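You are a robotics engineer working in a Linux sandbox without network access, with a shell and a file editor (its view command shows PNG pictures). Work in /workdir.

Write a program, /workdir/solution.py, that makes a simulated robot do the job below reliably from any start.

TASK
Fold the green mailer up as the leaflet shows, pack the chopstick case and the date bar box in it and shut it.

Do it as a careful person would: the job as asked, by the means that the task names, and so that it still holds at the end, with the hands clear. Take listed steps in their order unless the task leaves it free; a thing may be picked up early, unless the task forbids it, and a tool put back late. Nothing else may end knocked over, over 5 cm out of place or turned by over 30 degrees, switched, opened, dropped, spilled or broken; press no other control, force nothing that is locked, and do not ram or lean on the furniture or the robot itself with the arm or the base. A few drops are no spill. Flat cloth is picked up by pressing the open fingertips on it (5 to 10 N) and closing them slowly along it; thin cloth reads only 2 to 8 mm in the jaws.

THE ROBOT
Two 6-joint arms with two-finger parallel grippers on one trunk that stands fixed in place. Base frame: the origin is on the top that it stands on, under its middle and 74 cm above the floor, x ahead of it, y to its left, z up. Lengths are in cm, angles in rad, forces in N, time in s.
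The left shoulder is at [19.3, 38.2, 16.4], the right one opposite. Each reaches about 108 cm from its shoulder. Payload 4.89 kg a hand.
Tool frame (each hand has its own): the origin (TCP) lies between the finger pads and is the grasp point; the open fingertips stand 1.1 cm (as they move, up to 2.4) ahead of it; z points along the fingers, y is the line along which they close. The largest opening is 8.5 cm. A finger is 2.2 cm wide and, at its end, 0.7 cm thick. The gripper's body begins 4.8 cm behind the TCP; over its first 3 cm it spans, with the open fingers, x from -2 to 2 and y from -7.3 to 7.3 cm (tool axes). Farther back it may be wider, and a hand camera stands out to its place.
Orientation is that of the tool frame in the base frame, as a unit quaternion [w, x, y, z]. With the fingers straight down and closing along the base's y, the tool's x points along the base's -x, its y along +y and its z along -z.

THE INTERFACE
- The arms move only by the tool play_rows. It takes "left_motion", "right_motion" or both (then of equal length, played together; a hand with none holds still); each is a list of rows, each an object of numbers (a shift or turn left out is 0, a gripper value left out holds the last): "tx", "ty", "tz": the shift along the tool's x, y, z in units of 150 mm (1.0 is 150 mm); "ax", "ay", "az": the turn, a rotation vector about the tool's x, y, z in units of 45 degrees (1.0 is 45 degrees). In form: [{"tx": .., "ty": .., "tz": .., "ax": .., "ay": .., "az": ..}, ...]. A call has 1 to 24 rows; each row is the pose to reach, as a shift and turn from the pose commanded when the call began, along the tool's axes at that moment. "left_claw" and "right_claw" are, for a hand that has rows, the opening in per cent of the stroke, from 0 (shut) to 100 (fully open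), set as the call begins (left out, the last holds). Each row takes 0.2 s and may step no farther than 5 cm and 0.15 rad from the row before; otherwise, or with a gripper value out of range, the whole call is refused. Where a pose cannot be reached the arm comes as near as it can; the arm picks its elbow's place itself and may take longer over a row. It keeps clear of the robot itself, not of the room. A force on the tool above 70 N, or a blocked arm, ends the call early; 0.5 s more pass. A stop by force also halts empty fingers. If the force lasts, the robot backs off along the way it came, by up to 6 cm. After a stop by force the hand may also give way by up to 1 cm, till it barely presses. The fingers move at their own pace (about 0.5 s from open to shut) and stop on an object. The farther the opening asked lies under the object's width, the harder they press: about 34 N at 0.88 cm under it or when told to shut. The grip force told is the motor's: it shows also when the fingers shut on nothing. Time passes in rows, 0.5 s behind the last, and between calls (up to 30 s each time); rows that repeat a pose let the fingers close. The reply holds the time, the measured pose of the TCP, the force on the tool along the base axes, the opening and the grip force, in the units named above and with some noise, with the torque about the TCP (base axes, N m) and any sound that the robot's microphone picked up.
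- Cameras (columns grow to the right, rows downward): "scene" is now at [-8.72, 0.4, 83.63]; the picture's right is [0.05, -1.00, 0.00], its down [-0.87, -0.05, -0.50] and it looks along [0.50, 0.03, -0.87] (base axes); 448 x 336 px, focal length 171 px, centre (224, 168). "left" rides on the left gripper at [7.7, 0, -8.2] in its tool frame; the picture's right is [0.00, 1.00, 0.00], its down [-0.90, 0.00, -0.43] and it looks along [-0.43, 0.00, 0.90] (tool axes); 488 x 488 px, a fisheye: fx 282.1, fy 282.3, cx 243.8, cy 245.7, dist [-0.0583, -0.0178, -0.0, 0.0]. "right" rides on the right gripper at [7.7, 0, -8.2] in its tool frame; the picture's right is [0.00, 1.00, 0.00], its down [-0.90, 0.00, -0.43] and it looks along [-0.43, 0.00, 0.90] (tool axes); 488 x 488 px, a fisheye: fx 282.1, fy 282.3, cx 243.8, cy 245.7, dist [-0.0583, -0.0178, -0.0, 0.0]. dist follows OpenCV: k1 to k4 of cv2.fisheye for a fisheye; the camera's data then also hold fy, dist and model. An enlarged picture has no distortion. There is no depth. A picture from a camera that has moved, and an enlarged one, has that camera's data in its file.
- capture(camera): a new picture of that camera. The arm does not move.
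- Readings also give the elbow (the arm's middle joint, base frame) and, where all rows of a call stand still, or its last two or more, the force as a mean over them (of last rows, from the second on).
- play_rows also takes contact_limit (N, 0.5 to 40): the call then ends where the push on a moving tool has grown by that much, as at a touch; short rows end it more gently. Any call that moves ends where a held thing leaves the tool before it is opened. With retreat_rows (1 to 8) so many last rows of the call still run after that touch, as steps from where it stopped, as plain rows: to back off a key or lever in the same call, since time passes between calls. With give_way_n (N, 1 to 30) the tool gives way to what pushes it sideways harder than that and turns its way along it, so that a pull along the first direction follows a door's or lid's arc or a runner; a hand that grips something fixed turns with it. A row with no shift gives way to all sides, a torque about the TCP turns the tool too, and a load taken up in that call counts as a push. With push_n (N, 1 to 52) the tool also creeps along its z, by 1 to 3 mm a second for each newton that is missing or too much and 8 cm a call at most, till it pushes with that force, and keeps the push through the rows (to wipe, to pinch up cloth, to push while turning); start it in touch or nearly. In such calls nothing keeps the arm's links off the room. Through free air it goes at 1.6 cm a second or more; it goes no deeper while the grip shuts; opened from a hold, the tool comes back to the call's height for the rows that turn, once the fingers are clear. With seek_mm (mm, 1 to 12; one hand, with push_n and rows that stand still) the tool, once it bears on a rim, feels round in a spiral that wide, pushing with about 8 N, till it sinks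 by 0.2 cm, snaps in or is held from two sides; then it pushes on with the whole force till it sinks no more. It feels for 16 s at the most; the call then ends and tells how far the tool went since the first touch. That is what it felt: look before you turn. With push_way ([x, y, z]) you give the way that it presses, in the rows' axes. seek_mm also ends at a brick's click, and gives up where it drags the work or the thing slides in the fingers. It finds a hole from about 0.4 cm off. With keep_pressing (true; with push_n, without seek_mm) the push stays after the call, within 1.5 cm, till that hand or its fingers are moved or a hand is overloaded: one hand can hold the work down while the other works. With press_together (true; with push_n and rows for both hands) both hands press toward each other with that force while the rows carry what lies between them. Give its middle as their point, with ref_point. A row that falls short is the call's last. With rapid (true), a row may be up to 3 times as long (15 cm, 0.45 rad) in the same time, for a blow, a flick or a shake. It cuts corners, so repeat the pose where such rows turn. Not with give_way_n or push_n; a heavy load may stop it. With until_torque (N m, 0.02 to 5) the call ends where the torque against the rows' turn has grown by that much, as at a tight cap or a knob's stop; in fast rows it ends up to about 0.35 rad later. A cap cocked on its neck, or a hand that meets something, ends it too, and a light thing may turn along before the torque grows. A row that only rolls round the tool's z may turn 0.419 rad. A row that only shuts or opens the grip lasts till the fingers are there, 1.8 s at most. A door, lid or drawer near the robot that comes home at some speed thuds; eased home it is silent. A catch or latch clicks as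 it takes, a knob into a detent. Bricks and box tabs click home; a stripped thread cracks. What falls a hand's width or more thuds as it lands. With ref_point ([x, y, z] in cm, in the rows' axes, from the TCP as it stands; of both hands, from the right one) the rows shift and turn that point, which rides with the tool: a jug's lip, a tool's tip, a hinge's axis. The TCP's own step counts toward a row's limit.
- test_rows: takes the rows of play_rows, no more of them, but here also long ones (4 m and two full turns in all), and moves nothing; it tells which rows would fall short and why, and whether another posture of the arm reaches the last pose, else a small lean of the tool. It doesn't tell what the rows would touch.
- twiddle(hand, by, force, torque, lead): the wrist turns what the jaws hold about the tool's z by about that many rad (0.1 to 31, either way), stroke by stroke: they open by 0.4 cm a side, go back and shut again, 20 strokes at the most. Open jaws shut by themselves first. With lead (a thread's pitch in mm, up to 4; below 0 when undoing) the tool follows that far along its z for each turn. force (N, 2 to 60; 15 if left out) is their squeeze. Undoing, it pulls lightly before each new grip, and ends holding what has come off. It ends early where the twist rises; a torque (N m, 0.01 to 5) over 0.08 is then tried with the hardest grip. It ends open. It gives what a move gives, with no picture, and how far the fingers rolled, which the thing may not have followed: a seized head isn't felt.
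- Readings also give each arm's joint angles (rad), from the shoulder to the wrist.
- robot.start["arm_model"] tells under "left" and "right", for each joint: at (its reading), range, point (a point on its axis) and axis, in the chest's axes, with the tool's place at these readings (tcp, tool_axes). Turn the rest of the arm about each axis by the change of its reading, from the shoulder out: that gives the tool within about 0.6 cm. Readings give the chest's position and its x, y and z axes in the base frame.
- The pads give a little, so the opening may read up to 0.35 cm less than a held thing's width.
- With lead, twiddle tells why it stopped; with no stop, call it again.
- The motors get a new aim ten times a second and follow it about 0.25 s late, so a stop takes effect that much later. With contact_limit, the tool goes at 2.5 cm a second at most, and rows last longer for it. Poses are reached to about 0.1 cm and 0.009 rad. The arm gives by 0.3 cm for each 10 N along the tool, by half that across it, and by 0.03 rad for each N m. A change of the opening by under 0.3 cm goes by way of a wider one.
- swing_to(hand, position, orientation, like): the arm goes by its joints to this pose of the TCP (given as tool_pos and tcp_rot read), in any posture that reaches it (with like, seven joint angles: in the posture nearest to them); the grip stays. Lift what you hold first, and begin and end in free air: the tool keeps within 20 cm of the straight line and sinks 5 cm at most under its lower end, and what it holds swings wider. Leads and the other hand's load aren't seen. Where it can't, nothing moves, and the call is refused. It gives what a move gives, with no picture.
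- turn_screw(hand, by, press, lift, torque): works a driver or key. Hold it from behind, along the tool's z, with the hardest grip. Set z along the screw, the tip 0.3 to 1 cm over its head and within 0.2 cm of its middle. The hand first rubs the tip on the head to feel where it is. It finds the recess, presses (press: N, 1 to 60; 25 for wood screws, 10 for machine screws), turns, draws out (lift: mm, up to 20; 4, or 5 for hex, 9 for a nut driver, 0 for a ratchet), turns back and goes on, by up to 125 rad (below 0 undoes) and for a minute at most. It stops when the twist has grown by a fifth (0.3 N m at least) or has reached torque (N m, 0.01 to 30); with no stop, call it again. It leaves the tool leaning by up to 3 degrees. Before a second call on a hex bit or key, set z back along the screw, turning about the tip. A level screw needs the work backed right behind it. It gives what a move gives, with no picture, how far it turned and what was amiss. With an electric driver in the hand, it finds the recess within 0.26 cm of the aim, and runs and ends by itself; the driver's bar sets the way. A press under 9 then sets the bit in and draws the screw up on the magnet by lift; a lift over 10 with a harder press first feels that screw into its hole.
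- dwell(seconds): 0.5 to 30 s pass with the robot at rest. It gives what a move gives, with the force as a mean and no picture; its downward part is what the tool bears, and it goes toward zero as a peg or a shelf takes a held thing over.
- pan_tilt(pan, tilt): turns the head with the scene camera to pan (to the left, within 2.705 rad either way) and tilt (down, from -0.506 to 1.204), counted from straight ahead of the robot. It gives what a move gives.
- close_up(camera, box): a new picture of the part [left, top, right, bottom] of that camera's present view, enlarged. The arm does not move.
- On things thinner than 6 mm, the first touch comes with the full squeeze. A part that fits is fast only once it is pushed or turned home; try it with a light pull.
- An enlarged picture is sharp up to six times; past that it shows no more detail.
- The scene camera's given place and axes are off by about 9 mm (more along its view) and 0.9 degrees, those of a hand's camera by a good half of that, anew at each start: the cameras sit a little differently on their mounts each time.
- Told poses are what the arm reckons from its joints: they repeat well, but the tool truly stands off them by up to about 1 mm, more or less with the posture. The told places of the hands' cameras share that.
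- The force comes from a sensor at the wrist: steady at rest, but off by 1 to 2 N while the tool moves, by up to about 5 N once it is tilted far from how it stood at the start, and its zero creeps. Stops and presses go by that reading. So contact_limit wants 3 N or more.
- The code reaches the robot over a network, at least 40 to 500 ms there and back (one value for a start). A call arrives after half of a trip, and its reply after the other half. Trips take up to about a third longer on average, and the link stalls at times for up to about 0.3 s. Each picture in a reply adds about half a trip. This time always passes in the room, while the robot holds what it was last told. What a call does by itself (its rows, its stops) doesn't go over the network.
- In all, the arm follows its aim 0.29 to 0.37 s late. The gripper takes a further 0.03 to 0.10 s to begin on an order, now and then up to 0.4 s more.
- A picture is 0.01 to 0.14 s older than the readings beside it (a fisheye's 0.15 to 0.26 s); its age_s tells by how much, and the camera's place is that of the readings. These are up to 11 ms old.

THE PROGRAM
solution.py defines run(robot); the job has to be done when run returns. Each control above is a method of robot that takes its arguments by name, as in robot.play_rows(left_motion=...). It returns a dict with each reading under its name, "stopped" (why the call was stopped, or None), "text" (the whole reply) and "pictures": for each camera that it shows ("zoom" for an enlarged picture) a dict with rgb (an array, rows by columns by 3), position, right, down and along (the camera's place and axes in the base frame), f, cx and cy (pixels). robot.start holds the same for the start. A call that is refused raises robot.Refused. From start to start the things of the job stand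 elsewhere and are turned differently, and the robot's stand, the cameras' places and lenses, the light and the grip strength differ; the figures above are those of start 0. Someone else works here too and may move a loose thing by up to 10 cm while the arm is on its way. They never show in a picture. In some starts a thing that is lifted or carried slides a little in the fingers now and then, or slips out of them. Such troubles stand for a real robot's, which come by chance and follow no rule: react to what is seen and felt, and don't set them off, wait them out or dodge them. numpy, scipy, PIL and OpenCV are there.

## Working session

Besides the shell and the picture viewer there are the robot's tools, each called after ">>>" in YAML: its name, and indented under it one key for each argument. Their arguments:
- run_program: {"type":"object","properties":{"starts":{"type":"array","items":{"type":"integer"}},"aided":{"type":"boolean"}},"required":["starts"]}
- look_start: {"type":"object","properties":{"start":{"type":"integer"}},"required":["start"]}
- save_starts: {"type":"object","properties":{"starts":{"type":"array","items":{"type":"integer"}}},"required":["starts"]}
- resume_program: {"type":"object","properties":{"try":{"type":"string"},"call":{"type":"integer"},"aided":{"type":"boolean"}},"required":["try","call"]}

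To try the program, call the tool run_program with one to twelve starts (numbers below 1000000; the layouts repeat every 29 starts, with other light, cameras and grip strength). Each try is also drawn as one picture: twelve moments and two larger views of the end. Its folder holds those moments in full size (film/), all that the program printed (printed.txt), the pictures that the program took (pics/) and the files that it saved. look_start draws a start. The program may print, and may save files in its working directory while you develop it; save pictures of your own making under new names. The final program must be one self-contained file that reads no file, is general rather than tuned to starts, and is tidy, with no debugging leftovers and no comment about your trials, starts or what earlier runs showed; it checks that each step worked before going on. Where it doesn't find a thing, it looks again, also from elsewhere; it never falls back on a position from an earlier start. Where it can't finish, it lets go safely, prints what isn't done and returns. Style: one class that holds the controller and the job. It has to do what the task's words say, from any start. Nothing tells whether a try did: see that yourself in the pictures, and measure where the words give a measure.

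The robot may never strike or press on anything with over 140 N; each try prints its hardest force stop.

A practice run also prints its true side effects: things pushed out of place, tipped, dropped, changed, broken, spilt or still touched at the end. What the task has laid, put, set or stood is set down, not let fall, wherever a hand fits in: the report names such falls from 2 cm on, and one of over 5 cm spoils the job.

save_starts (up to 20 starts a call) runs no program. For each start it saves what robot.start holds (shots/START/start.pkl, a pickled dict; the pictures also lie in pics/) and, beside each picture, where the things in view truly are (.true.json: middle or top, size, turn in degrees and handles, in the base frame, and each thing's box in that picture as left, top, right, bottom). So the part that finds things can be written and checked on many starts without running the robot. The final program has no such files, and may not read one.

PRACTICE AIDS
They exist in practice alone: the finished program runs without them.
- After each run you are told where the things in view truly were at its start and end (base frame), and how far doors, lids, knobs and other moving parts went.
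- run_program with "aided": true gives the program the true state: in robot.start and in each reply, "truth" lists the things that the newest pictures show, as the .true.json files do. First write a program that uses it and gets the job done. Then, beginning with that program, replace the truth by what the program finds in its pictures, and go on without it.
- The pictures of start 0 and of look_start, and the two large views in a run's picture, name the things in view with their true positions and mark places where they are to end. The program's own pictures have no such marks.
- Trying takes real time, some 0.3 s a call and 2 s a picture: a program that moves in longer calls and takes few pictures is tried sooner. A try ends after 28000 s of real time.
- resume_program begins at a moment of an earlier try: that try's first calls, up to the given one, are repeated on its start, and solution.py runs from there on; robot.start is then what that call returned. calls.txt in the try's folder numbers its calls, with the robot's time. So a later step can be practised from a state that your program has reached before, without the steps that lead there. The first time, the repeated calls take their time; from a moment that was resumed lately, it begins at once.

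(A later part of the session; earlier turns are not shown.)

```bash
                if way[0] * sin(lean) > -0.22 and self.within_reach(hand, self.over(hand, self.approach(pose), 14) + [nearer]):
                    #D print('  plan', item.colour, hand, way[:2], lean, shift)
                    return way, lean, shift
        return None

    def shove(self, item):
        """Push an item along, or rake it outward, where it lies too near the arm's foot to be taken."""
        hand, centre, along, across = self.lie(item)
        R = axes(DOWN - 0.84 * across - 0.36 * along * np.sign(along[0]), -across)
        options = [(across * 10, across * (item.width / 2 + 2.5))]
        options += [(along * d, along * np.sign(d) * (item.length / 2 + 1.9) + 0.4 * across) for d in (14, 11, 8, -8, -11, -14)]

        def merit(option):
            end = centre + option[0]
            return 10 * min(self.room(item, end, along), 0.5) + end[0] + np.linalg.norm(end - self.foot(hand)) - 5 * max(abs(end[1]) - 50, 0)
        self.grip(hand, 0)
        for shift, behind in sorted(options, key=merit, reverse=True):
            start = centre - behind + UP * 1.3 - R @ SHUT_TIP, R
            lead, push = self.over(hand, self.approach(start)[:2], 14), line(start, shifted(start, shift + unit(shift)), 1.2)
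            if shift[0] > -4 and self.within_reach(hand, lead + [start] + push):
                #D print('  shove', item.colour, shift[:2])
                self.go(hand, lead)
                if self.play({hand: [start]}, contact_limit=6):
                    self.play({hand: push}, contact_limit=15)
                self.go(hand, self.approach(shifted(self.aim[hand], -0.8 * unit(shift)))[::-1])
                return
        raise Trouble(item.name + " is out of reach")

    def take(self, item, style):
        """Take an item after a last look from close by. False if it no longer lies where it was found."""
        hand = self.lie(item)[0]
        stops = self.approach(self.grasp(item, *style))
        self.go(hand, self.over(hand, stops[:2], 14), item.width + 2.4)
        view = self.snap(hand)
        agreed = self.fit(item, [view], {"x": 1, "y": 1, "yaw": 6}, (30, 14, 6))
        #D self.found(item, [view], 'hover %.2f' % agreed)
        pose = self.grasp(item, *style)
        taken = agreed > 0.6 and np.linalg.norm(pose[0] - stops[2][0]) < 2
        taken = taken and self.play({hand: [shifted(pose, UP * 3.2)]}) and self.play({hand: [pose]}, contact_limit=10)
        if taken:
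            self.grip(hand, item.width - 0.8)
            self.note_load(hand, item.name, item.width)
        self.go(hand, [shifted(self.aim[hand], UP * 0.8)] + stops[1::-1])
        return taken

    def set_down(self, hand, pose):
        """Lower what is held till it stands, at a pose or before it."""
        if not self.play({hand: [shifted(pose, UP * h) for h in (2, 1.2, 0.6, 0.1)]}, contact_limit=6):
            #D self.f(hand, 'touched')
            self.go(hand, [shifted(self.aim[hand], UP * 0.15)])

    def move_aside(self, item, style):
        """Lay an item lengthwise ahead of its arm's foot, clear of the mailer and easy to take."""
        hand = self.lie(item)[0]
        if not self.take(item, style):
            return
        spots = [np.array([x, y * np.sign(item.state["y"]), 0.0]) for x, y in ((29, 35), (29, 40), (29, 46), (23, 26))]
        spot = max(spots, key=lambda spot: min(self.room(item, spot, U), 3.5))
        item.state.update(x=spot[0], y=spot[1], yaw=0.0)
        pose = self.grasp(item, U, *style[1:])
        self.go(hand, self.over(hand, [shifted(pose, UP * 2.5)], pose[0][2] + 3.4))
        self.set_down(hand, pose)
        self.go(hand, [self.aim[hand]] * 2 + [shifted(pose, UP * 5)], item.width + 2)

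    def ready(self, item, clear_bench=False):
        """Find an item, and move it first if it can't be taken as packing needs. Gives the way to take it."""
        for _ in range(7):
            self.find(item)
            x, y, _ = points_of(item).T
            in_the_way = clear_bench and np.any((abs(y) < 22) | (abs(y) < 30) & (x > 18))
            style = self.plan(item)
            if style is None:
                self.shove(item)
            elif style[1:] != (PACK_LEAN, 0) or in_the_way:
                self.move_aside(item, style)
            else:
                return style
        raise Trouble(item.name + " could not be taken")

    def clear_bench(self):
        for item in (self.bar, self.case):
            self.ready(item, True)

    def lies_inside(self, item):
        """Look down into the mailer for an item."""
        hand, side = self.hand(item.side), item.side
        self.reach(hand, self.tool((6 * side, -2.5, 10), leaning(PACK_LEAN * side, 0, -side * U)), 12, STROKE)
        view, (x, y, _) = self.snap(hand), self.at((0, 0, 0))
        item.state["z"] = CARD
        shown = self.search(item, [view], x + sweep(-7, 7, 0.7), y + sweep(-7, 7, 0.7), range(0, 180, 6))
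        self.fit(item, [view], {"x": 1, "y": 1, "yaw": 5}, (10, 5, 3))
        #D self.found(item, [view], 'inside %.2f' % shown)
        u, v, _ = abs(self.local(points_of(item))).max(0)
        return shown > 0.4 and u < HALF_U and v < HALF_V + 0.7

    def pack(self, item, v, bank):
        """Lay an item lengthwise on the mailer's floor, unless it has fallen in already."""
        if item.side and self.lies_inside(item):
            return
        self.settle(self.bench)
        self.must(any(self.take(item, self.ready(item)) for _ in range(4)), item.name + " could not be taken")
        hand = self.lie(item)[0]
        side = item.side = 1 if hand == self.hand(1) else -1
        R = spin(U, -bank) @ leaning(PACK_LEAN * side, 0, -side * U)

        def at(u, v, z):
            return self.tool((u * side, v, z), R, tip(item.width))
        self.reach(hand, at(22, -4, 4), 4.5)
        self.glance()
        self.go(hand, [at(21, -4, 10.5), at(4, -4, 10.5), at(0, -1.8, 10), at(0, -1.6, 6), at(0, v, 4)])
        self.set_down(hand, at(0, v, CARD + 0.25 + 1.1 * sin(PACK_LEAN) + item.width / 2 * sin(bank)))
        self.go(hand, [self.aim[hand]] * 3 + [at(0, v, 3.4), at(0, -1.6, 6), at(0, -2.5, 10)], item.width + 0.5)
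        self.must(self.lies_inside(item), item.name + " is not in the mailer")

    def pack_bar(self):
        """Pack the bar box and slide it toward the back wall, which leaves room for the case."""
        self.pack(self.bar, -0.5, 0)
        hand, R = self.hand(self.bar.side), leaning(PACK_LEAN * self.bar.side, 0, -V)
        outline = self.local(points_of(self.bar))
        start, end = outline[:, 1].min() - 0.6, HALF_V - 0.8 - self.bar.width

        def at(v, z):
            return self.tool((outline[:, 0].mean(), v - 1.1, z), R)
        if -3.9 < start < end - 1.5:
            self.reach(hand, at(-4.9, 10), 10, 0)
            self.go(hand, [at(start, 8), at(start, 3.2)])
            if self.play({hand: [at(start, 1.2)]}, contact_limit=6):
                self.go(hand, [at(v, 1.2) for v in np.linspace(start, end, 6)] + [at(end - 1, 1.4)])
            self.go(hand, [at(-2, 4), at(-4, 10)])

    # ---- bringing the mailer to the bench

    def hold_down(self, hand, u, v, camera, width, force=26.0, lean=0.0):
        """Pin the mailer to the table with the open fingertips; the wrist may lean toward the camera's side."""
        def at(z):
            return self.tool((u, v, CARD + z + 1.1 * sin(lean)), axes(DOWN * cos(lean) - camera * sin(lean), camera), tip(width))
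        self.reach(hand, at(0.6), 14, width, loose=not self.held)
        idle = self.push(hand)[2]
        self.go(hand, self.route(hand, [at(-0.04 * force)], 0.28))
        self.must(self.push(hand)[2] - idle > 0.6 * force, "nothing is under the holding fingers")

    def pry(self, hand, crease, out, length, force, height=14.0):
        """Lift a flat panel by the friction of the shut fingers on its edge."""
        R = axes(DOWN, out)
        roll = self.follow(hand, line(self.aim[hand], self.tool(crease + out * (length + 2), R)))[-1][6]
        twist = np.degrees(np.clip(roll, 0.05 - ROLL_RANGE, ROLL_RANGE - 0.05) - roll)
        R, half = R @ spin(UP, twist * self.folds["flip"]), 1.1 * cos(twist) + 0.7 * abs(sin(twist))

        def at(r, z):
            return self.tool(crease + out * (r + half) + UP * z, R)
        self.reach(hand, at(length + 0.8, 0.5), height, 0)
        idle, r = self.push(hand) @ out, length - 0.1
        self.go(hand, [at(length + d, z) for d, z in ((0.75, 0.25), (0.6, 0.05), (0.4, -0.05), (0.15, -0.05), (-0.1, -0.05))])
        for _ in range(6):
            missing = force - (self.push(hand) @ out - idle)
            if abs(missing) < 0.15 * force:
                break
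            r -= GIVE * missing
            self.go(hand, [at(r, -0.05)])
        self.must(abs(missing) < 0.3 * force, "the panel's edge was not felt")
        off = r + GIVE * (force - missing) - length
        self.folds.update(zip("xy", self.at(out * off)))
        r -= off
        self.go(hand, [at(r * cos(a), r * sin(a) - 0.03) for a in (2, 5, 9, 14, 20, 27, 35, 43, 51, 60)])
        #D self.f(hand, 'pried off %.2f twist %.0f' % (off, twist))
        self.go(hand, [at((length + 0.6) * cos(60), (length + 0.6) * sin(60)), at(length + 0.7, length * sin(60))])

    def slide(self, place, hold):
        """Slide the mailer to a place, no part of it beyond the free table; hold gives the poses of the hands on it."""
        start = np.array([self.folds[key] for key in PLACE])
        way = np.array(place) - start
        way[2] = wrap(way[2])
        paths = []
        for share in sweep(0, 1, 1 / max(np.hypot(*way[:2]) / 1.2, abs(way[2]) / 2.3, 1)):
            self.folds.update(zip(PLACE, start + way * share))
            if abs(way[2]) > 60:
                self.folds["x"] -= max(points_of(self.mailer)[:, 0].max() - self.far_edge, 0)
            paths.append(hold())
        self.go_both({hand: [poses[hand] for poses in paths] for hand in paths[0]})

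    def turn_round(self):
        """Swing the flat blank's front wall out into the open, with a finger in each notch behind the back ears."""
        hands = {side: self.hand(side * np.sign(self.frame[1, 0] * self.folds["flip"])) for side in (1, -1)}

        def notches(u=12.8, z=-0.05):
            return {hand: self.tool((u * side, 13.8, z), axes(DOWN, -side * U)) for side, hand in hands.items()}
        for hand, pose in notches(15, 0.6).items():
            self.reach(hand, pose, 14, 0, loose=True)
        self.go_both({hand: [notches(u, z)[hand] for u, z in ((14.6, 0.2), (14, 0), (13.4, -0.05))] for hand in HANDS})
        flip = self.folds["flip"]
        self.slide((self.folds["x"] - 1, 10 * flip, self.folds["yaw"]), notches)
        self.slide((19, -3 * flip, 90 - 100 * flip), notches)
        self.go_both({hand: [notches(14, 0.1)[hand], notches(14, 10)[hand]] for hand in HANDS})

    def handle(self, slope=0.0):
        """The pinch on the upright front wall, with the base sloping up from the back crease."""
        point = -4, HALF_V * (1 - 2 * cos(slope)), 4 + 2 * HALF_V * sin(slope)
        return {self.hand(-1): self.tool(point, axes(DOWN, -U))}

    def tilt(self, slopes):
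        hand = self.hand(-1)
        self.go(hand, [self.handle(slope)[hand] for slope in slopes])

    def fetch(self, place):
        """Pinch the front wall, lifting it first if it is down, and draw the mailer to a place by it."""
        holder, hand = self.hand(1), self.hand(-1)

        def pad(angle, gap=0.0):
            point = -4, -HALF_V - WALL * cos(angle) - 0.15 * sin(angle) - gap + 2.5, min(WALL * sin(angle) - 1.1, 4.0)
            return self.tool(point, axes(DOWN, -U), tip(5))
        if self.folds["front"] < 70:
            lean = self.folds["flip"] * (0.4 * wrap(self.folds["yaw"] - 90) - 0.6 * self.folds["y"]) + 3  # keeps the wrists apart
            self.hold_down(holder, 3.5, 2.2 if self.folds["back"] < 20 else 0, U, 6, lean=np.clip(lean, 0, 22))
            self.must(self.look(hands=[hand]) < 0.8, "the mailer has moved")
            if self.folds["front"] < 10:
                self.pry(hand, np.array([2.5, -HALF_V, 0]), -V, WALL, 12)
            start = max(self.folds["front"] - 15, 20)
            self.folds["front"] = max(self.folds["front"], 45)
            self.reach(hand, pad(start, 0.6), 9, 5)
            self.go(hand, [pad(angle) for angle in sweep(start, 70, 8)])
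        else:
            self.reach(hand, self.handle()[hand], 14, 5, loose=True)
        self.tilt([0])
        self.pinch(hand, "the front wall")
        if self.folds["front"] < 70:
            self.go(holder, [shifted(self.aim[holder], UP * 4), shifted(self.aim[holder], UP * 12 + self.frame @ U * 4)])
        self.reach(holder, self.station(holder, (42, max(self.folds["y"] * self.folds["flip"], 0) + 22, 19), DOWN, V))
        self.slide(place, lambda: self.handle(1.5))
        self.tilt([0])

    def settle(self, place):
        """Bring the mailer to a place if it lies off it."""
        if np.hypot(self.folds["x"] - place[0], self.folds["y"] - place[1]) > 2 or abs(wrap(self.folds["yaw"] - place[2])) > 7:
            self.fetch(place)
            self.let_go(self.hand(-1), 4)
            self.park(-1, 1)
            self.look("back", "front")

    # ---- front and back walls

    def break_back(self):
        """Break the back crease by tipping the base up on the pinned back wall."""
        hand = self.hand(1)
        self.hold_down(hand, 5.5, 10.4, V, 6)
        self.tilt(np.linspace(0, 76, 17))
        self.folds["back"] = 30
        self.wait(3)
        self.tilt(np.linspace(76, 30, 8))
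        self.go(hand, [shifted(self.aim[hand], UP * 13)])

    def fold_back(self):
        """Get a finger behind a wing, and fold lid and base up toward each other."""
        hand, R = self.hand(1), leaning(0, 25, U)
        front = R[:, 1] * np.sign(-R[1, 1])

        def behind(angle, gap=0.0):
            point = np.array([12.6, HALF_V + 16 * cos(angle) + 0.15 * sin(angle), 0.15 + 16 * sin(angle)])
            return self.tool(point - front * (0.75 + gap), R)
        self.slide((self.bench[0] + 8.5, *self.bench[1:]), lambda: self.handle(30))
        self.reach(hand, behind(16, 3.2), 20, 0)
        self.tilt(np.linspace(30, 0, 8))
        self.go(hand, [behind(16, gap) for gap in (2, 1, 0)])
        lid = np.linspace(16, 90, 18)
        base = [self.handle(slope)[self.hand(-1)] for slope in np.interp(lid, [16, 30, 45, 65, 90], [0, 10, 25, 38, 45])]
        self.go_both({hand: [behind(angle) for angle in lid], self.hand(-1): base})
        self.folds["back"] = 63
        self.wait(6)
        self.tilt(np.linspace(45, 1.5, 8))
        self.go(hand, [behind(angle) for angle in np.linspace(90, 52, 6)])
        out = shifted(self.aim[hand], self.frame @ U * 3)
        self.go(hand, [out, (out[0] + self.frame @ (U * 3 - V), self.tool((0, 0, 0), leaning(0, 8, U))[1])])
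        self.park(1)
        self.slide(self.bench, lambda: self.handle(1.5))
        self.tilt([0])

    def against(self, crease, out, length, angle, camera=1):
        """The shut fingers, upright, against a panel that stands at this angle."""
        if angle <= 90:
            r, z = length * cos(angle), length * sin(angle) - 1
        else:
            r, z = (length - 1) * cos(angle), 0.15 + (length - 1) * sin(angle) - 0.3 * cos(angle)
        return self.tool(crease + out * (r + 0.15 * sin(angle) + 1.1) + UP * z, axes(DOWN, out * camera))

    def fold_front(self):
        """Fold the front wall well past upright, so that it stays up."""
        hand = self.hand(-1)

        def front(angle):
            return self.against(np.array([-6, -HALF_V, 0]), -V, WALL, angle, -1)
        self.hold_down(self.hand(1), 5, 3, -V, 6)
        self.go(hand, [self.aim[hand]] * 2, 5)
        self.reach(hand, front(22), 11, 0)
        self.go(hand, [front(angle) for angle in sweep(22, 144, 10)])
        self.folds["front"] = 82
        self.wait(8)
        self.go(hand, [front(angle) for angle in sweep(144, 60, 15)])
        self.park(-1)

    def fold_walls(self):
        if sin(self.folds["yaw"]) < -0.7:
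            self.turn_round()
            self.park(1, -1)
            self.look()
        self.fetch(self.bench)
        if self.folds["back"] < 20:
            self.break_back()
        elif self.folds["back"] < 52:
            self.tilt(np.linspace(0, 30, 8))
        if self.folds["back"] < 52:
            self.fold_back()
        self.fold_front()

    # ---- ears and side walls

    def tuck_ear(self, side, end):
        """Sweep an ear (end: -1 front, +1 back) round its crease till it lies against its wall."""
        hand, turns = self.hand(side), [0, 30, 60, 90, 120, 145, 170]
        if end < 0:  # the wall's angle, where the finger meets the ear (out and up), and how the wrist leans (u and v)
            keys = [[84, 84, 84, 82, 76, 68, 64], [4.6] * 7, [2.6, 2.4, 1.9, 1.4, 1.4, 1.4, 1.4],
                    [0, 8, 15, 22, 25, 18, 10], [20, 20, 16, 5, -8, -18, -15]]
        else:
            keys = [[84, 84, 84, 80, 72, 62, 56], [5.2, 5, 4.8, 4.6, 4.6, 4.6, 4.6], [1.4] * 7,
                    [27, 28, 28, 25, 25, 18, 10], [-20, -18, -14, -8, -10, -18, -15]]

        def finger(turn, gap=0.0):
            wall, radius, height, lean_u, lean_v = (np.interp(turn, turns, key) for key in keys)
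            up, inward = np.array([0, end * cos(wall), sin(wall)]), np.array([0, -end * sin(wall), cos(wall)])
            back = side * U * sin(turn) - inward * cos(turn)
            point = np.array([10 * side, HALF_V * end, 0.15]) + radius * (side * U * cos(turn) + inward * sin(turn))
            point += up * max(height - point[2], 0.3) / up[2]
            R = leaning(side * lean_u, end * lean_v, side * U)
            return self.tool(point + back * (0.15 + 1.1 * abs(back @ R[:, 0]) + 0.75 * abs(back @ R[:, 1]) + gap), R)
        if end > 0:
            self.reach(hand, self.tool((18.5 * side, 10.8, 2), leaning(10 * side, -20, side * U)), 12, 0)
            self.go(hand, [shifted(finger(0, 3.4), UP * 0.6), finger(0, 1)])
        else:
            self.reach(hand, finger(0, 2.6), 12, 0)
        self.go(hand, [finger(0, 1)] + [finger(turn) for turn in np.linspace(0, 160, 14)])
        self.folds["front ear" if end < 0 else "back ear", side] = 90
        self.wait(3)
        R = leaning(side * 12, 0, side * U)
        self.go(hand, [finger(145)] + [self.tool((u * side, v * end, z), R) for u, v, z in ((5.4, 1.8, 2), (4.4, 0.5, 2), (5.5, 0, 9))])

    def steady(self, side):
        """Pin the mailer with this side's hand: by that side's wall if it is built, else by the floor."""
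        self.settle(self.bench)
        if self.folds["inner", side] > 60 and self.folds["outer", side] > 75:
            self.pinch_side(side)
            self.go(self.hand(side), [self.side_pinch(side, -depth) for depth in (0.25, 0.5, 0.7)])
        else:
            self.hold_down(self.hand(side), 6.5 * side, 0, side * U, 7, 22)
        #D self.f(self.hand(side), 'steady')

    def tuck_ears(self, side):
        self.steady(-side)
        for end, name in ((1, "back ear"), (-1, "front ear")):
            if self.folds[name, side] < 70:
                self.tuck_ear(side, end)
        self.park(side)

    def raise_side(self, side):
        """Break the creases of a side's inner and outer wall, so that both stand up a little."""
        hand, out = self.hand(side), side * U
        self.steady(-side)
        if self.folds["inner", side] < 60:
            if self.folds["inner", side] < 10:
                self.pry(hand, 17.72 * out, out, 6.6, 9, 12)
            else:
                self.reach(hand, self.against(17.72 * out - V, out, 7.2, 10), 12, 0)
            self.go(hand, [self.against(17.72 * out - V, out, 6.6, angle) for angle in np.linspace(18, 180, 18)])
            self.folds.update({("top", side): 11, ("inner", side): 84})
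            self.wait(3)
            self.go(hand, [self.against(17.72 * out - V, out, 6.6, angle) for angle in np.linspace(180, 70, 6)])
        if self.folds["outer", side] < 10:
            self.pry(hand, HALF_U * out, out, 7.5, 7, 0 if self.aim[hand][0][2] < 12 else 12)
        else:
            self.reach(hand, self.against(HALF_U * out - V, out, 8.5, 12), 14, 0)
        self.go(hand, [self.against(HALF_U * out - V, out, 7.4, angle) for angle in np.linspace(20, 89, 8)])
        self.folds["outer", side] = 46
        self.wait(2)
        self.go(hand, [self.tool(out * 19 + UP * 6.5, axes(DOWN, out))])
        if self.folds["outer", -side] < 75:
            self.nudge_front(side)
        self.park(side)

    def nudge_front(self, side):
        """Set the front wall upright again."""
        def at(v):
            return self.tool((6 * side, v - 1.25, 4.6), axes(DOWN, -V))
        self.reach(self.hand(side), at(-10.2), 12, 0)
        self.go(self.hand(side), [at(v) for v in (-9, -8, -7.2, -6.6, -6.2, -6.2, -6.2, -6.2, -6.2, -7, -8)])
        self.folds["front"] = 83

    def hold_back_wall(self, side):
        """Pinch a back ear, raise the back wall by it and pin the mailer down with it."""
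        def ear(wall, back=0.0):
            up, inward = np.array([0, cos(wall), sin(wall)]), np.array([0, -sin(wall), cos(wall)])
            R = leaning(0, 76 - wall, -V)
            return self.tool(np.array([10 * side, HALF_V, 0.15]) + 4.0 * inward + 0.15 * up - back * R[:, 2], R)
        self.settle(self.bench)
        hand, rest = self.hand(side), self.folds["back"]
        self.reach(hand, ear(rest, 7), 14, 3, loose=True)
        self.go(hand, [ear(rest, 3.5), ear(rest)])
        self.pinch(hand, "the back ear")
        self.go(hand, [ear(wall) for wall in sweep(rest, 86, 4.2)] + [ear(86, -d) for d in (0.3, 0.6, 0.9)])
        #D self.f(hand, 'ear up')
        self.folds["back"] = 87

    def roll_side(self, side):
        """Raise a side wall, roll its inner wall over the ears and press its two tabs home."""
        hand = self.hand(side)

        def straddle(u, z, lean, width, forward=16):
            """The open jaws across the wall, by the outer finger's tip."""
            R = spin(U, forward) @ leaning(side * lean, 0, -V)
            return self.tool((side * u, 2.7, z), R, tip(width) + V * side * np.sign(R[0, 1]) * width / 2)
        if self.folds["back"] < 80 or self.folds["outer", -side] < 75:
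            self.hold_back_wall(-side)
        else:
            self.steady(-side)
        self.reach(hand, straddle(17.2, 3.4, 10, STROKE), 16, STROKE)
        self.go(hand, [straddle(HALF_U + 5.7 * cos(a) + 0.15 * sin(a), 0.15 + 5.7 * sin(a), 14, STROKE) for a in (35, 45, 55, 65, 75, 83)]
                + [straddle(10.85, 6.1, 30, STROKE)])
        for width in (7.3, 6.1, 4.9):
            self.go(hand, [straddle(10.85, 6.1, 30, width)], width)
        self.go(hand, [straddle(10.75, z, lean, 4.9) for z, lean in ((6.0, 24), (5.8, 18), (5.4, 12), (4.8, 7), (4.2, 3), (3.6, 0))])
        for width in (3.9, 2.9, 1.9, 1.0):
            self.go(hand, [straddle(10.55, 3.6, 0, width)], max(width - 1, 0))
        #D self.f(hand, 'shut')
        self.folds.update({("outer", side): 90, ("top", side): 85, ("inner", side): 95, "front": 85})
        self.go(hand, [straddle(10.9, z, 0, 1.8, lean) for z, lean in ((3.6, 16), (3.6, 16), (3.5, 25), (3.3, 34), (3.1, 42))], 1.8)
        self.go(hand, [straddle(10.5, 3.1, 0, 1, 42)] * 3, 0.9)
        z = 3.0
        for width in (0.9,) * 7 + (1.4, 0, 1.4, 0.9, 1.4, 0, 1.4):
            z -= np.clip(GIVE * (53 - self.push(hand)[2]), -0.3, 0.45)
            self.play({hand: [straddle(10.5, z, 0, 1, 42)] * 3}, width)
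            if self.heard.count("click") > 1:
                break
        #D self.f(hand, 'pushed %.1f %s' % (z, self.heard))
        self.let_go(hand)
        self.let_go(self.hand(-side))
        self.must(self.heard.count("click") > 1, "a side wall's tabs have not clicked home")

    # ---- the lid

    @staticmethod
    def on_lid(shut, u, along, out=0.0):
        """A point by the lid, along it from its crease and out from its inner face, and those two ways."""
        way, inward = np.array([0, -sin(shut), cos(shut)]), np.array([0, -cos(shut), -sin(shut)])
        return np.array([u, HALF_V + 0.15, WALL + 0.15]) + along * way + out * inward, way, inward

    def side_pinch(self, side, back=0.0):
        R = leaning(0, -24, -V)
        return self.tool(np.array([10 * side, -1.5, 4.2]) - back * R[:, 2], R)

    def pinch_side(self, side):
        hand = self.hand(side)
        self.reach(hand, self.side_pinch(side, 5.2), 14, 3.5, loose=True)
        self.go(hand, [self.side_pinch(side)])
        self.pinch(hand, "a side wall", 3 * CARD)

    def fold_flap(self):
        """Crease the tuck flap while the other hand holds a side wall."""
        holder, hand, rest = self.hand(1), self.hand(-1), self.folds["back"] + self.folds["lid"] - 90

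        def pinch(flap, radius=1.7):
            way = self.on_lid(flap + rest, 0, 0)[1]
            return self.tool(self.on_lid(rest, -4, LID)[0] + radius * way, axes(-way, -U))
        self.settle(self.bench)
        self.pinch_side(1)
        self.slide(self.flap_bench, lambda: {holder: self.side_pinch(1)})
        start = self.folds["flap"]
        self.reach(hand, pinch(start, 7.5), 29, 5)
        self.go(hand, [pinch(start)])
        self.pinch(hand, "the flap")
        self.go(hand, [pinch(flap) for flap in sweep(start, 100, 6)])
        self.folds["flap"] = 54
        self.wait(2)
        self.go(hand, [pinch(flap) for flap in np.linspace(100, 55, 8)])
        self.let_go(hand, 3)
        self.park(-1)
        self.slide(self.wing_bench, lambda: {holder: self.side_pinch(1)})
        self.let_go(holder, 3.5)

    def fold_wings(self):
        """Crease the lid by its wings, fold them in, and lower them between the side walls."""
        def pinch(side, turn, shut, back=0.0):
            root, way, inward = self.on_lid(shut, 9.2 * side, 7.8)
            wing = side * U * cos(turn) + inward * sin(turn)
            R = axes(-way * cos(32) - wing * sin(32), -wing)
            return self.tool(root + 2.8 * wing - back * R[:, 2], R)

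        def both(stops, width=None):
            self.go_both({self.hand(side): self.route(self.hand(side), [pinch(side, *stop) for stop in stops]) for side in (1, -1)}, width)
        rest = self.folds["back"] + self.folds["lid"] - 90
        if rest < 20:
            self.settle(self.wing_bench)
        turns = {side: self.folds["wing", side] for side in (1, -1)}
        for side, turn in turns.items():
            self.reach(self.hand(side), pinch(side, turn, rest, 5.5), 20, 4, loose=side > 0)
        self.go_both({self.hand(side): [pinch(side, turn, rest)] for side, turn in turns.items()})
        self.go_both({hand: [self.aim[hand]] * 3 for hand in HANDS}, 0)
        for hand in HANDS:
            self.note_load(hand, "a wing", CARD)
        if rest < 30:
            both([(0, shut) for shut in sweep(rest, 40, 6)])
            self.slide(self.lid_bench, lambda: {self.hand(side): pinch(side, 0, 40) for side in (1, -1)})
            both([(0, shut) for shut in sweep(40, 72, 6)])
            #D self.f('left', 'creased'); self.f('right'); self.tell()
            self.folds["lid"] = 42
            self.wait(3)
            both([(0, shut) for shut in sweep(72, 30, 7)] + [(turn, np.interp(turn, [0, 40], [30, 18])) for turn in sweep(0, 96, 6)])
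        else:
            self.go_both({self.hand(side): [pinch(side, turn, shut) for shut in sweep(rest, 18, 5)] for side, turn in turns.items()})
            both([(turn, 18) for turn in sweep(max(turns.values()), 96, 6)])
        #D self.f('left', 'wings in'); self.f('right'); self.tell()
        self.folds.update({("wing", 1): 87, ("wing", -1): 87})
        both([(96, shut) for shut in sweep(18, 36, 5)] + [(94, 40), (94, 43)])
        self.wait(2)
        #D self.f('left', 'lid down'); self.f('right'); self.tell()
        both([(94, 43)] * 3, 1.8)
        both([(94, 43, back) for back in (2, 4, 6)])
        self.go_both({self.hand(side): [shifted(self.aim[self.hand(side)], self.frame @ U * 7 * side)] for side in (1, -1)})

    def tuck_flap(self):
        """Lead the flap in behind the front wall and press the lid shut; the other hand backs the mailer."""
        backer, hand, width = self.hand(1), self.hand(-1), 5.0
        rest, bent = self.folds["lid"], self.folds["flap"]

        def astride(lid, flap, gap=0.0):
            """One fingertip on the lid and the other on the flap, with the crease between them."""
            crease, way, _ = self.on_lid(lid, 0, LID + 0.15 * sin(flap / 2) / cos(flap / 2), -0.15)
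            behind = np.interp(flap, [53, 90, 113], [2, 3, 5])
            ahead = np.sqrt(width ** 2 - (behind * sin(flap)) ** 2) - behind * cos(flap)
            a, b = crease - behind * way, crease + ahead * self.on_lid(lid + flap, 0, 0)[1]
            return self.tool((a + b) / 2, axes(np.cross(U, b - a), -U), tip(width) + UP * gap)

        def backing(u, gap, z):
            return self.tool((u, HALF_V + 1.4 + gap, z), leaning(35, 0, V))
        self.reach(backer, backing(2, 1.8, 5), 24, 0, loose=True)
        self.go(backer, [backing(2, 0, 5)])
        self.reach(hand, astride(rest - 10, 50, 2), 23, width)
        if rest < 75:
            low = max(48, rest + 3)
            self.go(hand, [astride(lid, 52) for lid in sweep(rest - 10, low, 4)] + [astride(low, flap) for flap in sweep(52, 113, 7)])
            #D self.f(hand, 'flap'); self.tell()
            self.go(hand, [astride(lid, 113) for lid in sweep(low, 71, 3.3)])
            self.go(hand, [astride(np.interp(flap, [50, 113], [78, 71]), flap) for flap in np.linspace(113, -10, 16)])
        else:
            self.go(hand, [astride(rest - 10, -10, 1), astride(rest, -10)])
        self.folds.update({"lid": 90, "flap": 89, "back": 91})
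        idle = self.push(hand)[2]
        for lids in ((82, 86, 89), (91,), (93,), (95,)):
            self.go(hand, [astride(lid, -10) for lid in lids])
            if self.push(hand)[2] - idle > 5:
                break
        #D self.f(hand, 'press')
        self.wait(4)
        self.go(hand, [astride(lid, -10) for lid in (88, 80, 70)])
        self.go(backer, [backing(2, 2.5, 6), backing(7, 2.5, 14)])
        self.park(-1)

    # ---- the job

    def steps(self):
        """Each step's name, its action, and the least angle that some creases must show after it."""
        yield "clear the bench", self.clear_bench, {}
        yield "fold up the front and the back wall", self.fold_walls, {"back": 52, "front": 70}
        for side in (1, -1):
            yield "fold in two ears", partial(self.tuck_ears, side), {("back ear", side): 70, ("front ear", side): 70}
        for side in (-1, 1):
            yield "crease a side wall", partial(self.raise_side, side), {("outer", side): 30, ("inner", side): 60}
            yield "roll a side wall over its ears", partial(self.roll_side, side), {("outer", side): 80}
        yield "pack " + self.bar.name, self.pack_bar, {}
        yield "pack " + self.case.name, partial(self.pack, self.case, -1.5, 5), {}
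        yield "fold the flap", self.fold_flap, {"lid": -20, "flap": 35}
        yield "fold in the wings", self.fold_wings, {"lid": 28, ("wing", 1): 72, ("wing", -1): 72}
        yield "shut the lid", self.tuck_flap, {"lid": 82, "flap": 70}

    def do(self, action, wanted):
        """Do a step till the pictures show it done; after a mishap, start it again from what they show."""
        creases, self.heard = dict.fromkeys(["back", "front", *wanted]), ""

        def folded():
            return all(self.folds[crease] > least for crease, least in wanted.items())
        for _ in range(4):
            try:
                action()
                self.park(1, -1)
                self.look(*creases)
                if folded():
                    return
            except (Trouble, self.robot.Refused) as trouble:
                print("Starting a step again:", trouble)
                #D self.troubled(trouble)
                self.clear()
                self.look(*creases)
                self.park(1, -1)
        self.must(wanted and folded(), "a step failed again and again")

    def work(self):
        todo = list(self.steps())
        try:
            self.survey()
            while todo:
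                self.do(*todo[0][1:])
                del todo[0]
        except (Trouble, self.robot.Refused) as trouble:
            print("Stopped because %s. Not done: %s." % (trouble, "; ".join(name for name, _, _ in todo)))
            #D self.troubled(trouble)
            self.clear()


def run(robot):
    Job(robot).work()
E
sed -i 's/^from types import SimpleNamespace/from functools import partial\nfrom types import SimpleNamespace/' dev/a_head.py
python3 - <<'E'
exec(open('dev/ed.py').read())
sub(B,'''        self.bench = self.flap_bench''','''        self.far_edge = None
        self.bench = self.flap_bench''')
sub(C,'rest, bent = self.folds["lid"], self.folds["flap"]','rest = self.folds["lid"]')
E
cat dev/build.py
```

```text
import re,sys,ast
src=''.join(open('/workdir/dev/'+f).read() for f in ('a_head.py','b_arms.py','c_job.py'))
def final(): return re.sub(r'(?m)^ *#D .*\n','',src)
def debug(): return re.sub(r'(?m)^( *)#D ',r'\1',src)
if __name__=='__main__':
    out=final() if sys.argv[1]=='final' else debug()+open('/workdir/dev/dbg2.py').read()+sys.stdin.read()
    ast.parse(out); open('/workdir/solution.py','w').write(out); print(len(out.splitlines()),'lines')
```

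```bash
cd /workdir && ls && ls dev tmp | head -100 && wc -l dev/*.py && cat dev/a_head.py
```

```text
dev
old
pics
runs
shots
solution.py
start0
tmp
dev:
a_head.py
b_arms.py
build.py
c_job.py
col.py
core.py
dbg.py
dbg2.py
dry.py
ear.py
ed.py
eyes.py
last.sh
lib0.py
mk.sh
show.py
steps.py
vis.py

tmp:
cal.pkl
d1.py
d2.py
d3.py
d4.py
d5.py
d6.py
d7.py
d8.py
dall.sh
e1.py
e10.py
e11.py
e12.py
e2.py
e3.py
e4.py
e5.py
e6.py
e7.py
e8.py
e9.py
f1.py
full.txt
g.png
items.txt
l1.py
l2.py
m.png
m1.png
mont.py
o1.txt
o2.txt
reachD.pkl
s1.py
s2.py
s3.py
s4.py
sh1.py
sh2.py
v1.py
v2.py
v3.py
   241 dev/a_head.py
   369 dev/b_arms.py
     7 dev/build.py
   693 dev/c_job.py
    86 dev/col.py
   210 dev/core.py
    55 dev/dbg.py
    59 dev/dbg2.py
    93 dev/dry.py
    15 dev/ear.py
     5 dev/ed.py
   179 dev/eyes.py
   100 dev/lib0.py
    12 dev/show.py
   384 dev/steps.py
    25 dev/vis.py
  2533 total
"""Fold the green mailer, pack the chopstick case and the date bar box in it, and shut it.

Lengths are in cm. The mailer's own frame has u along its length, v toward its lid and z up from the table;
a side is +1 or -1 along u. That frame may be flipped along u, which mirrors the whole job and swaps the hands.
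Creases are named by the panel that they carry, and their angles are in degrees.
"""
from functools import partial
from types import SimpleNamespace

import cv2
import numpy as np
from scipy.ndimage import map_coordinates
from scipy.optimize import least_squares
from scipy.spatial.transform import Rotation

HANDS = ("left", "right")
U, V, UP = np.eye(3)
DOWN = -UP
PLACE = ("x", "y", "yaw")

STROKE = 8.5
SHUT_TIP = (0.0, 0.0, 2.4)
GIVE = 0.035  # cm that the arm yields for each newton
CLEAR_OF_FOOT = 34.0  # a hand in transit keeps so far from its arm's foot
ELBOW_BACK = -21.0  # the elbows stay ahead of this, clear of the wall behind
SIDE_ROOM = 60.0  # and the wrists within this to either side
ROLL_RANGE = 2.92

CARD = 0.3
HALF_U, HALF_V, WALL, LID = 10.33, 6.4, 6.7, 12.5
LOOKOUT = ((40, 38, 24), (-0.5, 0, -0.87))  # where the left hand looks for the items from, and its fingers' way
PACK_LEAN = 25

Trouble = RuntimeError


# ---- geometry

def unit(v):
    v = np.asarray(v, float)
    return v / np.linalg.norm(v)


def spin(axis, degrees):
    return cv2.Rodrigues(unit(axis) * np.radians(degrees))[0]


def rotvec(R):
    return Rotation.from_matrix(R).as_rotvec()


def sin(degrees):
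    return np.sin(np.radians(degrees))


def cos(degrees):
    return np.cos(np.radians(degrees))


def wrap(degrees, period=360):
    return (degrees + period / 2) % period - period / 2


def sweep(a, b, step):
    return np.linspace(a, b, int(np.ceil(abs(b - a) / step)) + 1)


def axes(z, x):
    """Tool axes with the fingers along z and the camera's side as near to x as can be."""
    z = unit(z)
    x = unit(np.asarray(x, float) - z * np.dot(x, z))
    return np.column_stack([x, np.cross(z, x), z])


def leaning(u, v, camera):
    """Tool axes with the wrist leaning by these degrees toward u and v."""
    return axes([-sin(u) / cos(u), -sin(v) / cos(v), -1], camera)


def tip(width):
    """The point between the fingertips at this opening, in the tool's frame."""
    return np.array([0, 0, 1.1 + 0.94 * (np.sqrt(5.706 ** 2 - (width / 2 - 0.51) ** 2) - 4.3)])


def shifted(pose, by):
    return pose[0] + by, pose[1]


def line(a, b, step=4.8, turn=0.14, long_way=False):
    """Poses from a (left out) to b; the tool may roll the long way round its own z."""
    tilt = np.cross(a[1][:, 2], b[1][:, 2])
    size = np.arctan2(np.linalg.norm(tilt), a[1][:, 2] @ b[1][:, 2])
    tilt = tilt / (np.linalg.norm(tilt) + 1e-12) * size
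    rest = (cv2.Rodrigues(tilt)[0] @ a[1]).T @ b[1]
    roll = np.arctan2(rest[1, 0], rest[0, 0])
    if long_way:
        roll -= 2 * np.pi * np.sign(roll)
    n = int(max(1, np.ceil(max(np.linalg.norm(b[0] - a[0]) / step, np.hypot(size, roll) / turn) - 1e-6)))
    return [(a[0] + (b[0] - a[0]) * t, cv2.Rodrigues(tilt * t)[0] @ a[1] @ cv2.Rodrigues(UP * roll * t)[0])
            for t in np.arange(1, n + 1) / n]


# ---- the things: hinged plates of one colour

def mirrored(half):
    return half + [(-u, v) for u, v in half[::-1]]


def make_thing(name, colour, thickness, panels, **more):
    """panels: name -> (parent, a point of its crease, the crease's axis, its outline when flat), parents first."""
    rims = {}
    for key, (_, _, _, outline) in panels.items():
        corners = np.array(outline, float)
        rims[key] = np.vstack([np.linspace(a, b, int(np.linalg.norm(b - a) / 0.8) + 2)[:-1]
                               for a, b in zip(corners, np.roll(corners, -1, 0))])
    state = {**dict.fromkeys([*PLACE, "z", *panels], 0.0), "flip": 1.0}
    return SimpleNamespace(name=name, colour=colour, thickness=thickness, panels=panels, rims=rims, state=state, **more)


def make_item(name, colour, length, width, height):
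    body = None, (0, 0), U, mirrored([(length / 2, -width / 2), (length / 2, width / 2)])
    return make_thing(name, colour, height, {"body": body}, length=length, width=width, side=0)


def make_mailer():
    panels = {
        "base": (None, (0, 0), U, mirrored([(10.33, -6.4), (10.33, 6.4)])),
        "front": ("base", (0, -6.4), -U, mirrored([(0.01, -12.1), (0.8, -12.45), (1.1, -13.1), (10, -13.1), (10, -6.4)])),
        "back": ("base", (0, 6.4), U, mirrored([(10, 6.4), (10, 13.1)])),
        "lid": ("back", (0, 13.1), U, mirrored([(9.2, 13.1), (9.2, 25.6)])),
        "flap": ("lid", (0, 25.6), U, mirrored([(8.7, 25.6), (8.7, 29.8), (8.1, 31.1), (6.7, 31.7)]))}
    ear = [(10, 6.75), (15.95, 6.75), (15.95, 11.4), (13.5, 12.7), (10, 12.95)]
    wing = [(9.2, 13.35), (11.2, 14.25), (12.6, 15.45), (13.9, 17.1), (14.9, 18.8), (14.9, 23), (9.2, 25)]
    for side in (1, -1):
        for name, parent, outline in (
                ("front ear", "front", [(u, -v) for u, v in ear]),
                ("back ear", "back", ear),
                ("wing", "lid", wing),
                ("outer", "base", [(10.33, -6.55), (17.03, -6.55), (17.03, 6.55), (10.33, 6.55)]),
                ("top", ("outer", side), [(17.03, -6.1), (17.72, -6.1), (17.72, 6.1), (17.03, 6.1)]),
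                ("inner", ("top", side), [(17.72, -6.1), (24.27, -5.85), (24.27, 5.85), (17.72, 6.1)])):
            panels[name, side] = parent, (outline[0][0] * side, 0), -V * side, [(u * side, v) for u, v in outline]
    return make_thing("the mailer", "green", CARD, panels)


def frame_of(state):
    return spin(UP, state["yaw"]) * [state["flip"], 1, 1]


def plates(thing, state, marks=None):
    """Each plate's rim (or other marks on it), on its lower and on its upper face, in the base frame."""
    frames, faces = {None: (frame_of(state), np.array([state["x"], state["y"], state["z"]]))}, []
    for name, (parent, crease, axis, _) in thing.panels.items():
        (R, t), turn = frames[parent], spin(axis, state[name])
        crease = np.array([*crease, thing.thickness / 2])
        R, t = frames[name] = R @ turn, t + R @ (crease - turn @ crease)
        lower = (marks or thing.rims)[name] @ R[:, :2].T + t
        faces.append(np.array([lower, lower + R[:, 2] * thing.thickness]))
    return faces


def points_of(thing):
    return np.hstack(plates(thing, thing.state))[1]


# ---- pictures

def project(view, points, mounts):
    """Pixels of points; mounts tells how far each camera is shifted and turned from its told place."""
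    fix = np.array([mounts[view["camera"], k] for k in range(6)])
    seen = (points - view["position"]) @ np.array([view["right"], view["down"], view["along"]]).T
    x, y, z = np.moveaxis((seen - fix[:3]) @ cv2.Rodrigues(np.radians(fix[3:]))[0], -1, 0)
    if view.get("model") == "fisheye":
        radius = np.hypot(x, y) + 1e-9
        angle = np.minimum(np.arctan2(radius, z), 1.4)
        scale = angle * np.polyval([*view["dist"][::-1], 1], angle ** 2) / radius
    else:
        scale = 1 / np.maximum(z, 1.0)
    return np.stack([view["f"] * x * scale + view["cx"], view.get("fy", view["f"]) * y * scale + view["cy"]], -1) - 0.5


def shades(view, colour):
    """How much each pixel has of a thing's colour, and of the ground behind that thing, from 0 to 1."""
    if "shades" not in view:
        r, g, b = np.moveaxis(cv2.GaussianBlur(np.float32(view["rgb"]), (0, 0), 0.7), -1, 0)
        cool, warm = (g - r) / (g + r + 12), (g - b) / (g + b + 12)
        light = np.percentile(g, 85)
        view["shades"] = {name: np.float32(np.clip(value, 0, 1)) for name, value in (
            ("green", (cool + 0.01) / 0.11 * (warm > 0.01) * (g > 0.05 * light)),
            ("red", (-cool - 0.17) / 0.14 * (warm < 0.3)),
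            ("yellow", (warm - 0.25) / 0.13 * (cool > -0.22) * (cool < 0.03)),
            ("wood", (cool < -0.025) & (cool > -0.2) & (warm > 0.04) & (warm < 0.3) & (g > 0.3 * light)))}
    own, wood, green = (view["shades"][name] for name in (colour, "wood", "green"))
    return own, wood if colour == "green" else np.maximum(wood, green)


def pick(image, pixels):
    return map_coordinates(image, [pixels[..., 1], pixels[..., 0]], order=1)


def silhouette(view, outlines, fine=1):
    """The mask of plates whose rims lie at these pixels, so many times finer than the picture."""
    mask = np.zeros(np.array(view["rgb"].shape[:2]) * fine, np.uint8)
    for pixels in outlines:
        lower, upper = np.int32((np.clip(pixels, -3000, 3000) * fine + (fine - 1) / 2) * 16)
        for polygon in (lower, upper, *np.stack([lower, upper, np.roll(upper, 1, 0), np.roll(lower, 1, 0)], 1)):
            cv2.fillPoly(mask, [polygon], 1, shift=4)
    return mask


def outline_marks(view, faces, mounts):
    """The rim points that lie on the thing's outline in a picture: their numbers, pixels and outward ways."""
    outlines = [project(view, face, mounts) for face in faces]
    mask, normals = silhouette(view, outlines, 3), []
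    for pixels in outlines:
        ahead = np.roll(pixels, -1, 1) - pixels
        ahead /= np.linalg.norm(ahead, axis=2, keepdims=True) + 1e-9
        straight = (ahead * np.roll(ahead, 1, 1)).sum(2, keepdims=True) > 0.95
        normals.append(ahead[..., ::-1] * [1, -1] * straight)
    spots, normals = np.hstack(outlines).reshape(-1, 2), np.hstack(normals).reshape(-1, 2)
    free = [np.all([pick(mask, 3 * (spots + way * d * normals) + 1) == 0 for d in (0.9, 2.5, 4)], 0) for way in (1, -1)]
    inside = np.all((spots > 4) & (spots < np.array(view["rgb"].shape[1::-1]) - 5), 1)
    which = np.flatnonzero((free[0] != free[1]) & inside)
    return which, spots[which], (normals * np.where(free[0], 1, -1)[:, None])[which]


def find_edges(view, colour, spots, normals, reach):
    """Along each normal: whether the colour gives way to the ground, where, and whether the picture denies it."""
    steps = np.arange(-reach - 3, reach + 4)
    own, ground = (pick(image, spots[:, None] + steps[:, None] * normals[:, None]) for image in shades(view, colour))
    drop = np.minimum(own[:, 1:-5] - own[:, 5:-1], np.maximum(ground[:, 5:-1], ground[:, 6:]))
    drop *= (own[:, 2:-4] >= 0.5) & (own[:, 3:-3] < 0.5)
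    best = np.argmax(np.minimum(drop, 0.6) - 0.2 * abs(steps[3:-3]) / reach, 1)
    rows = np.arange(len(spots))
    inner, outer = own[rows, best + 2], own[rows, best + 3]
    offsets = steps[best + 2] + (inner - 0.5) / np.maximum(inner - outer, 1e-3)
    found = drop[rows, best] > 0.5
    denied = ~found & ((own.min(1) > 0.5) | (ground.min(1) > 0.5))
    return found, spots + offsets[:, None] * normals, denied
```

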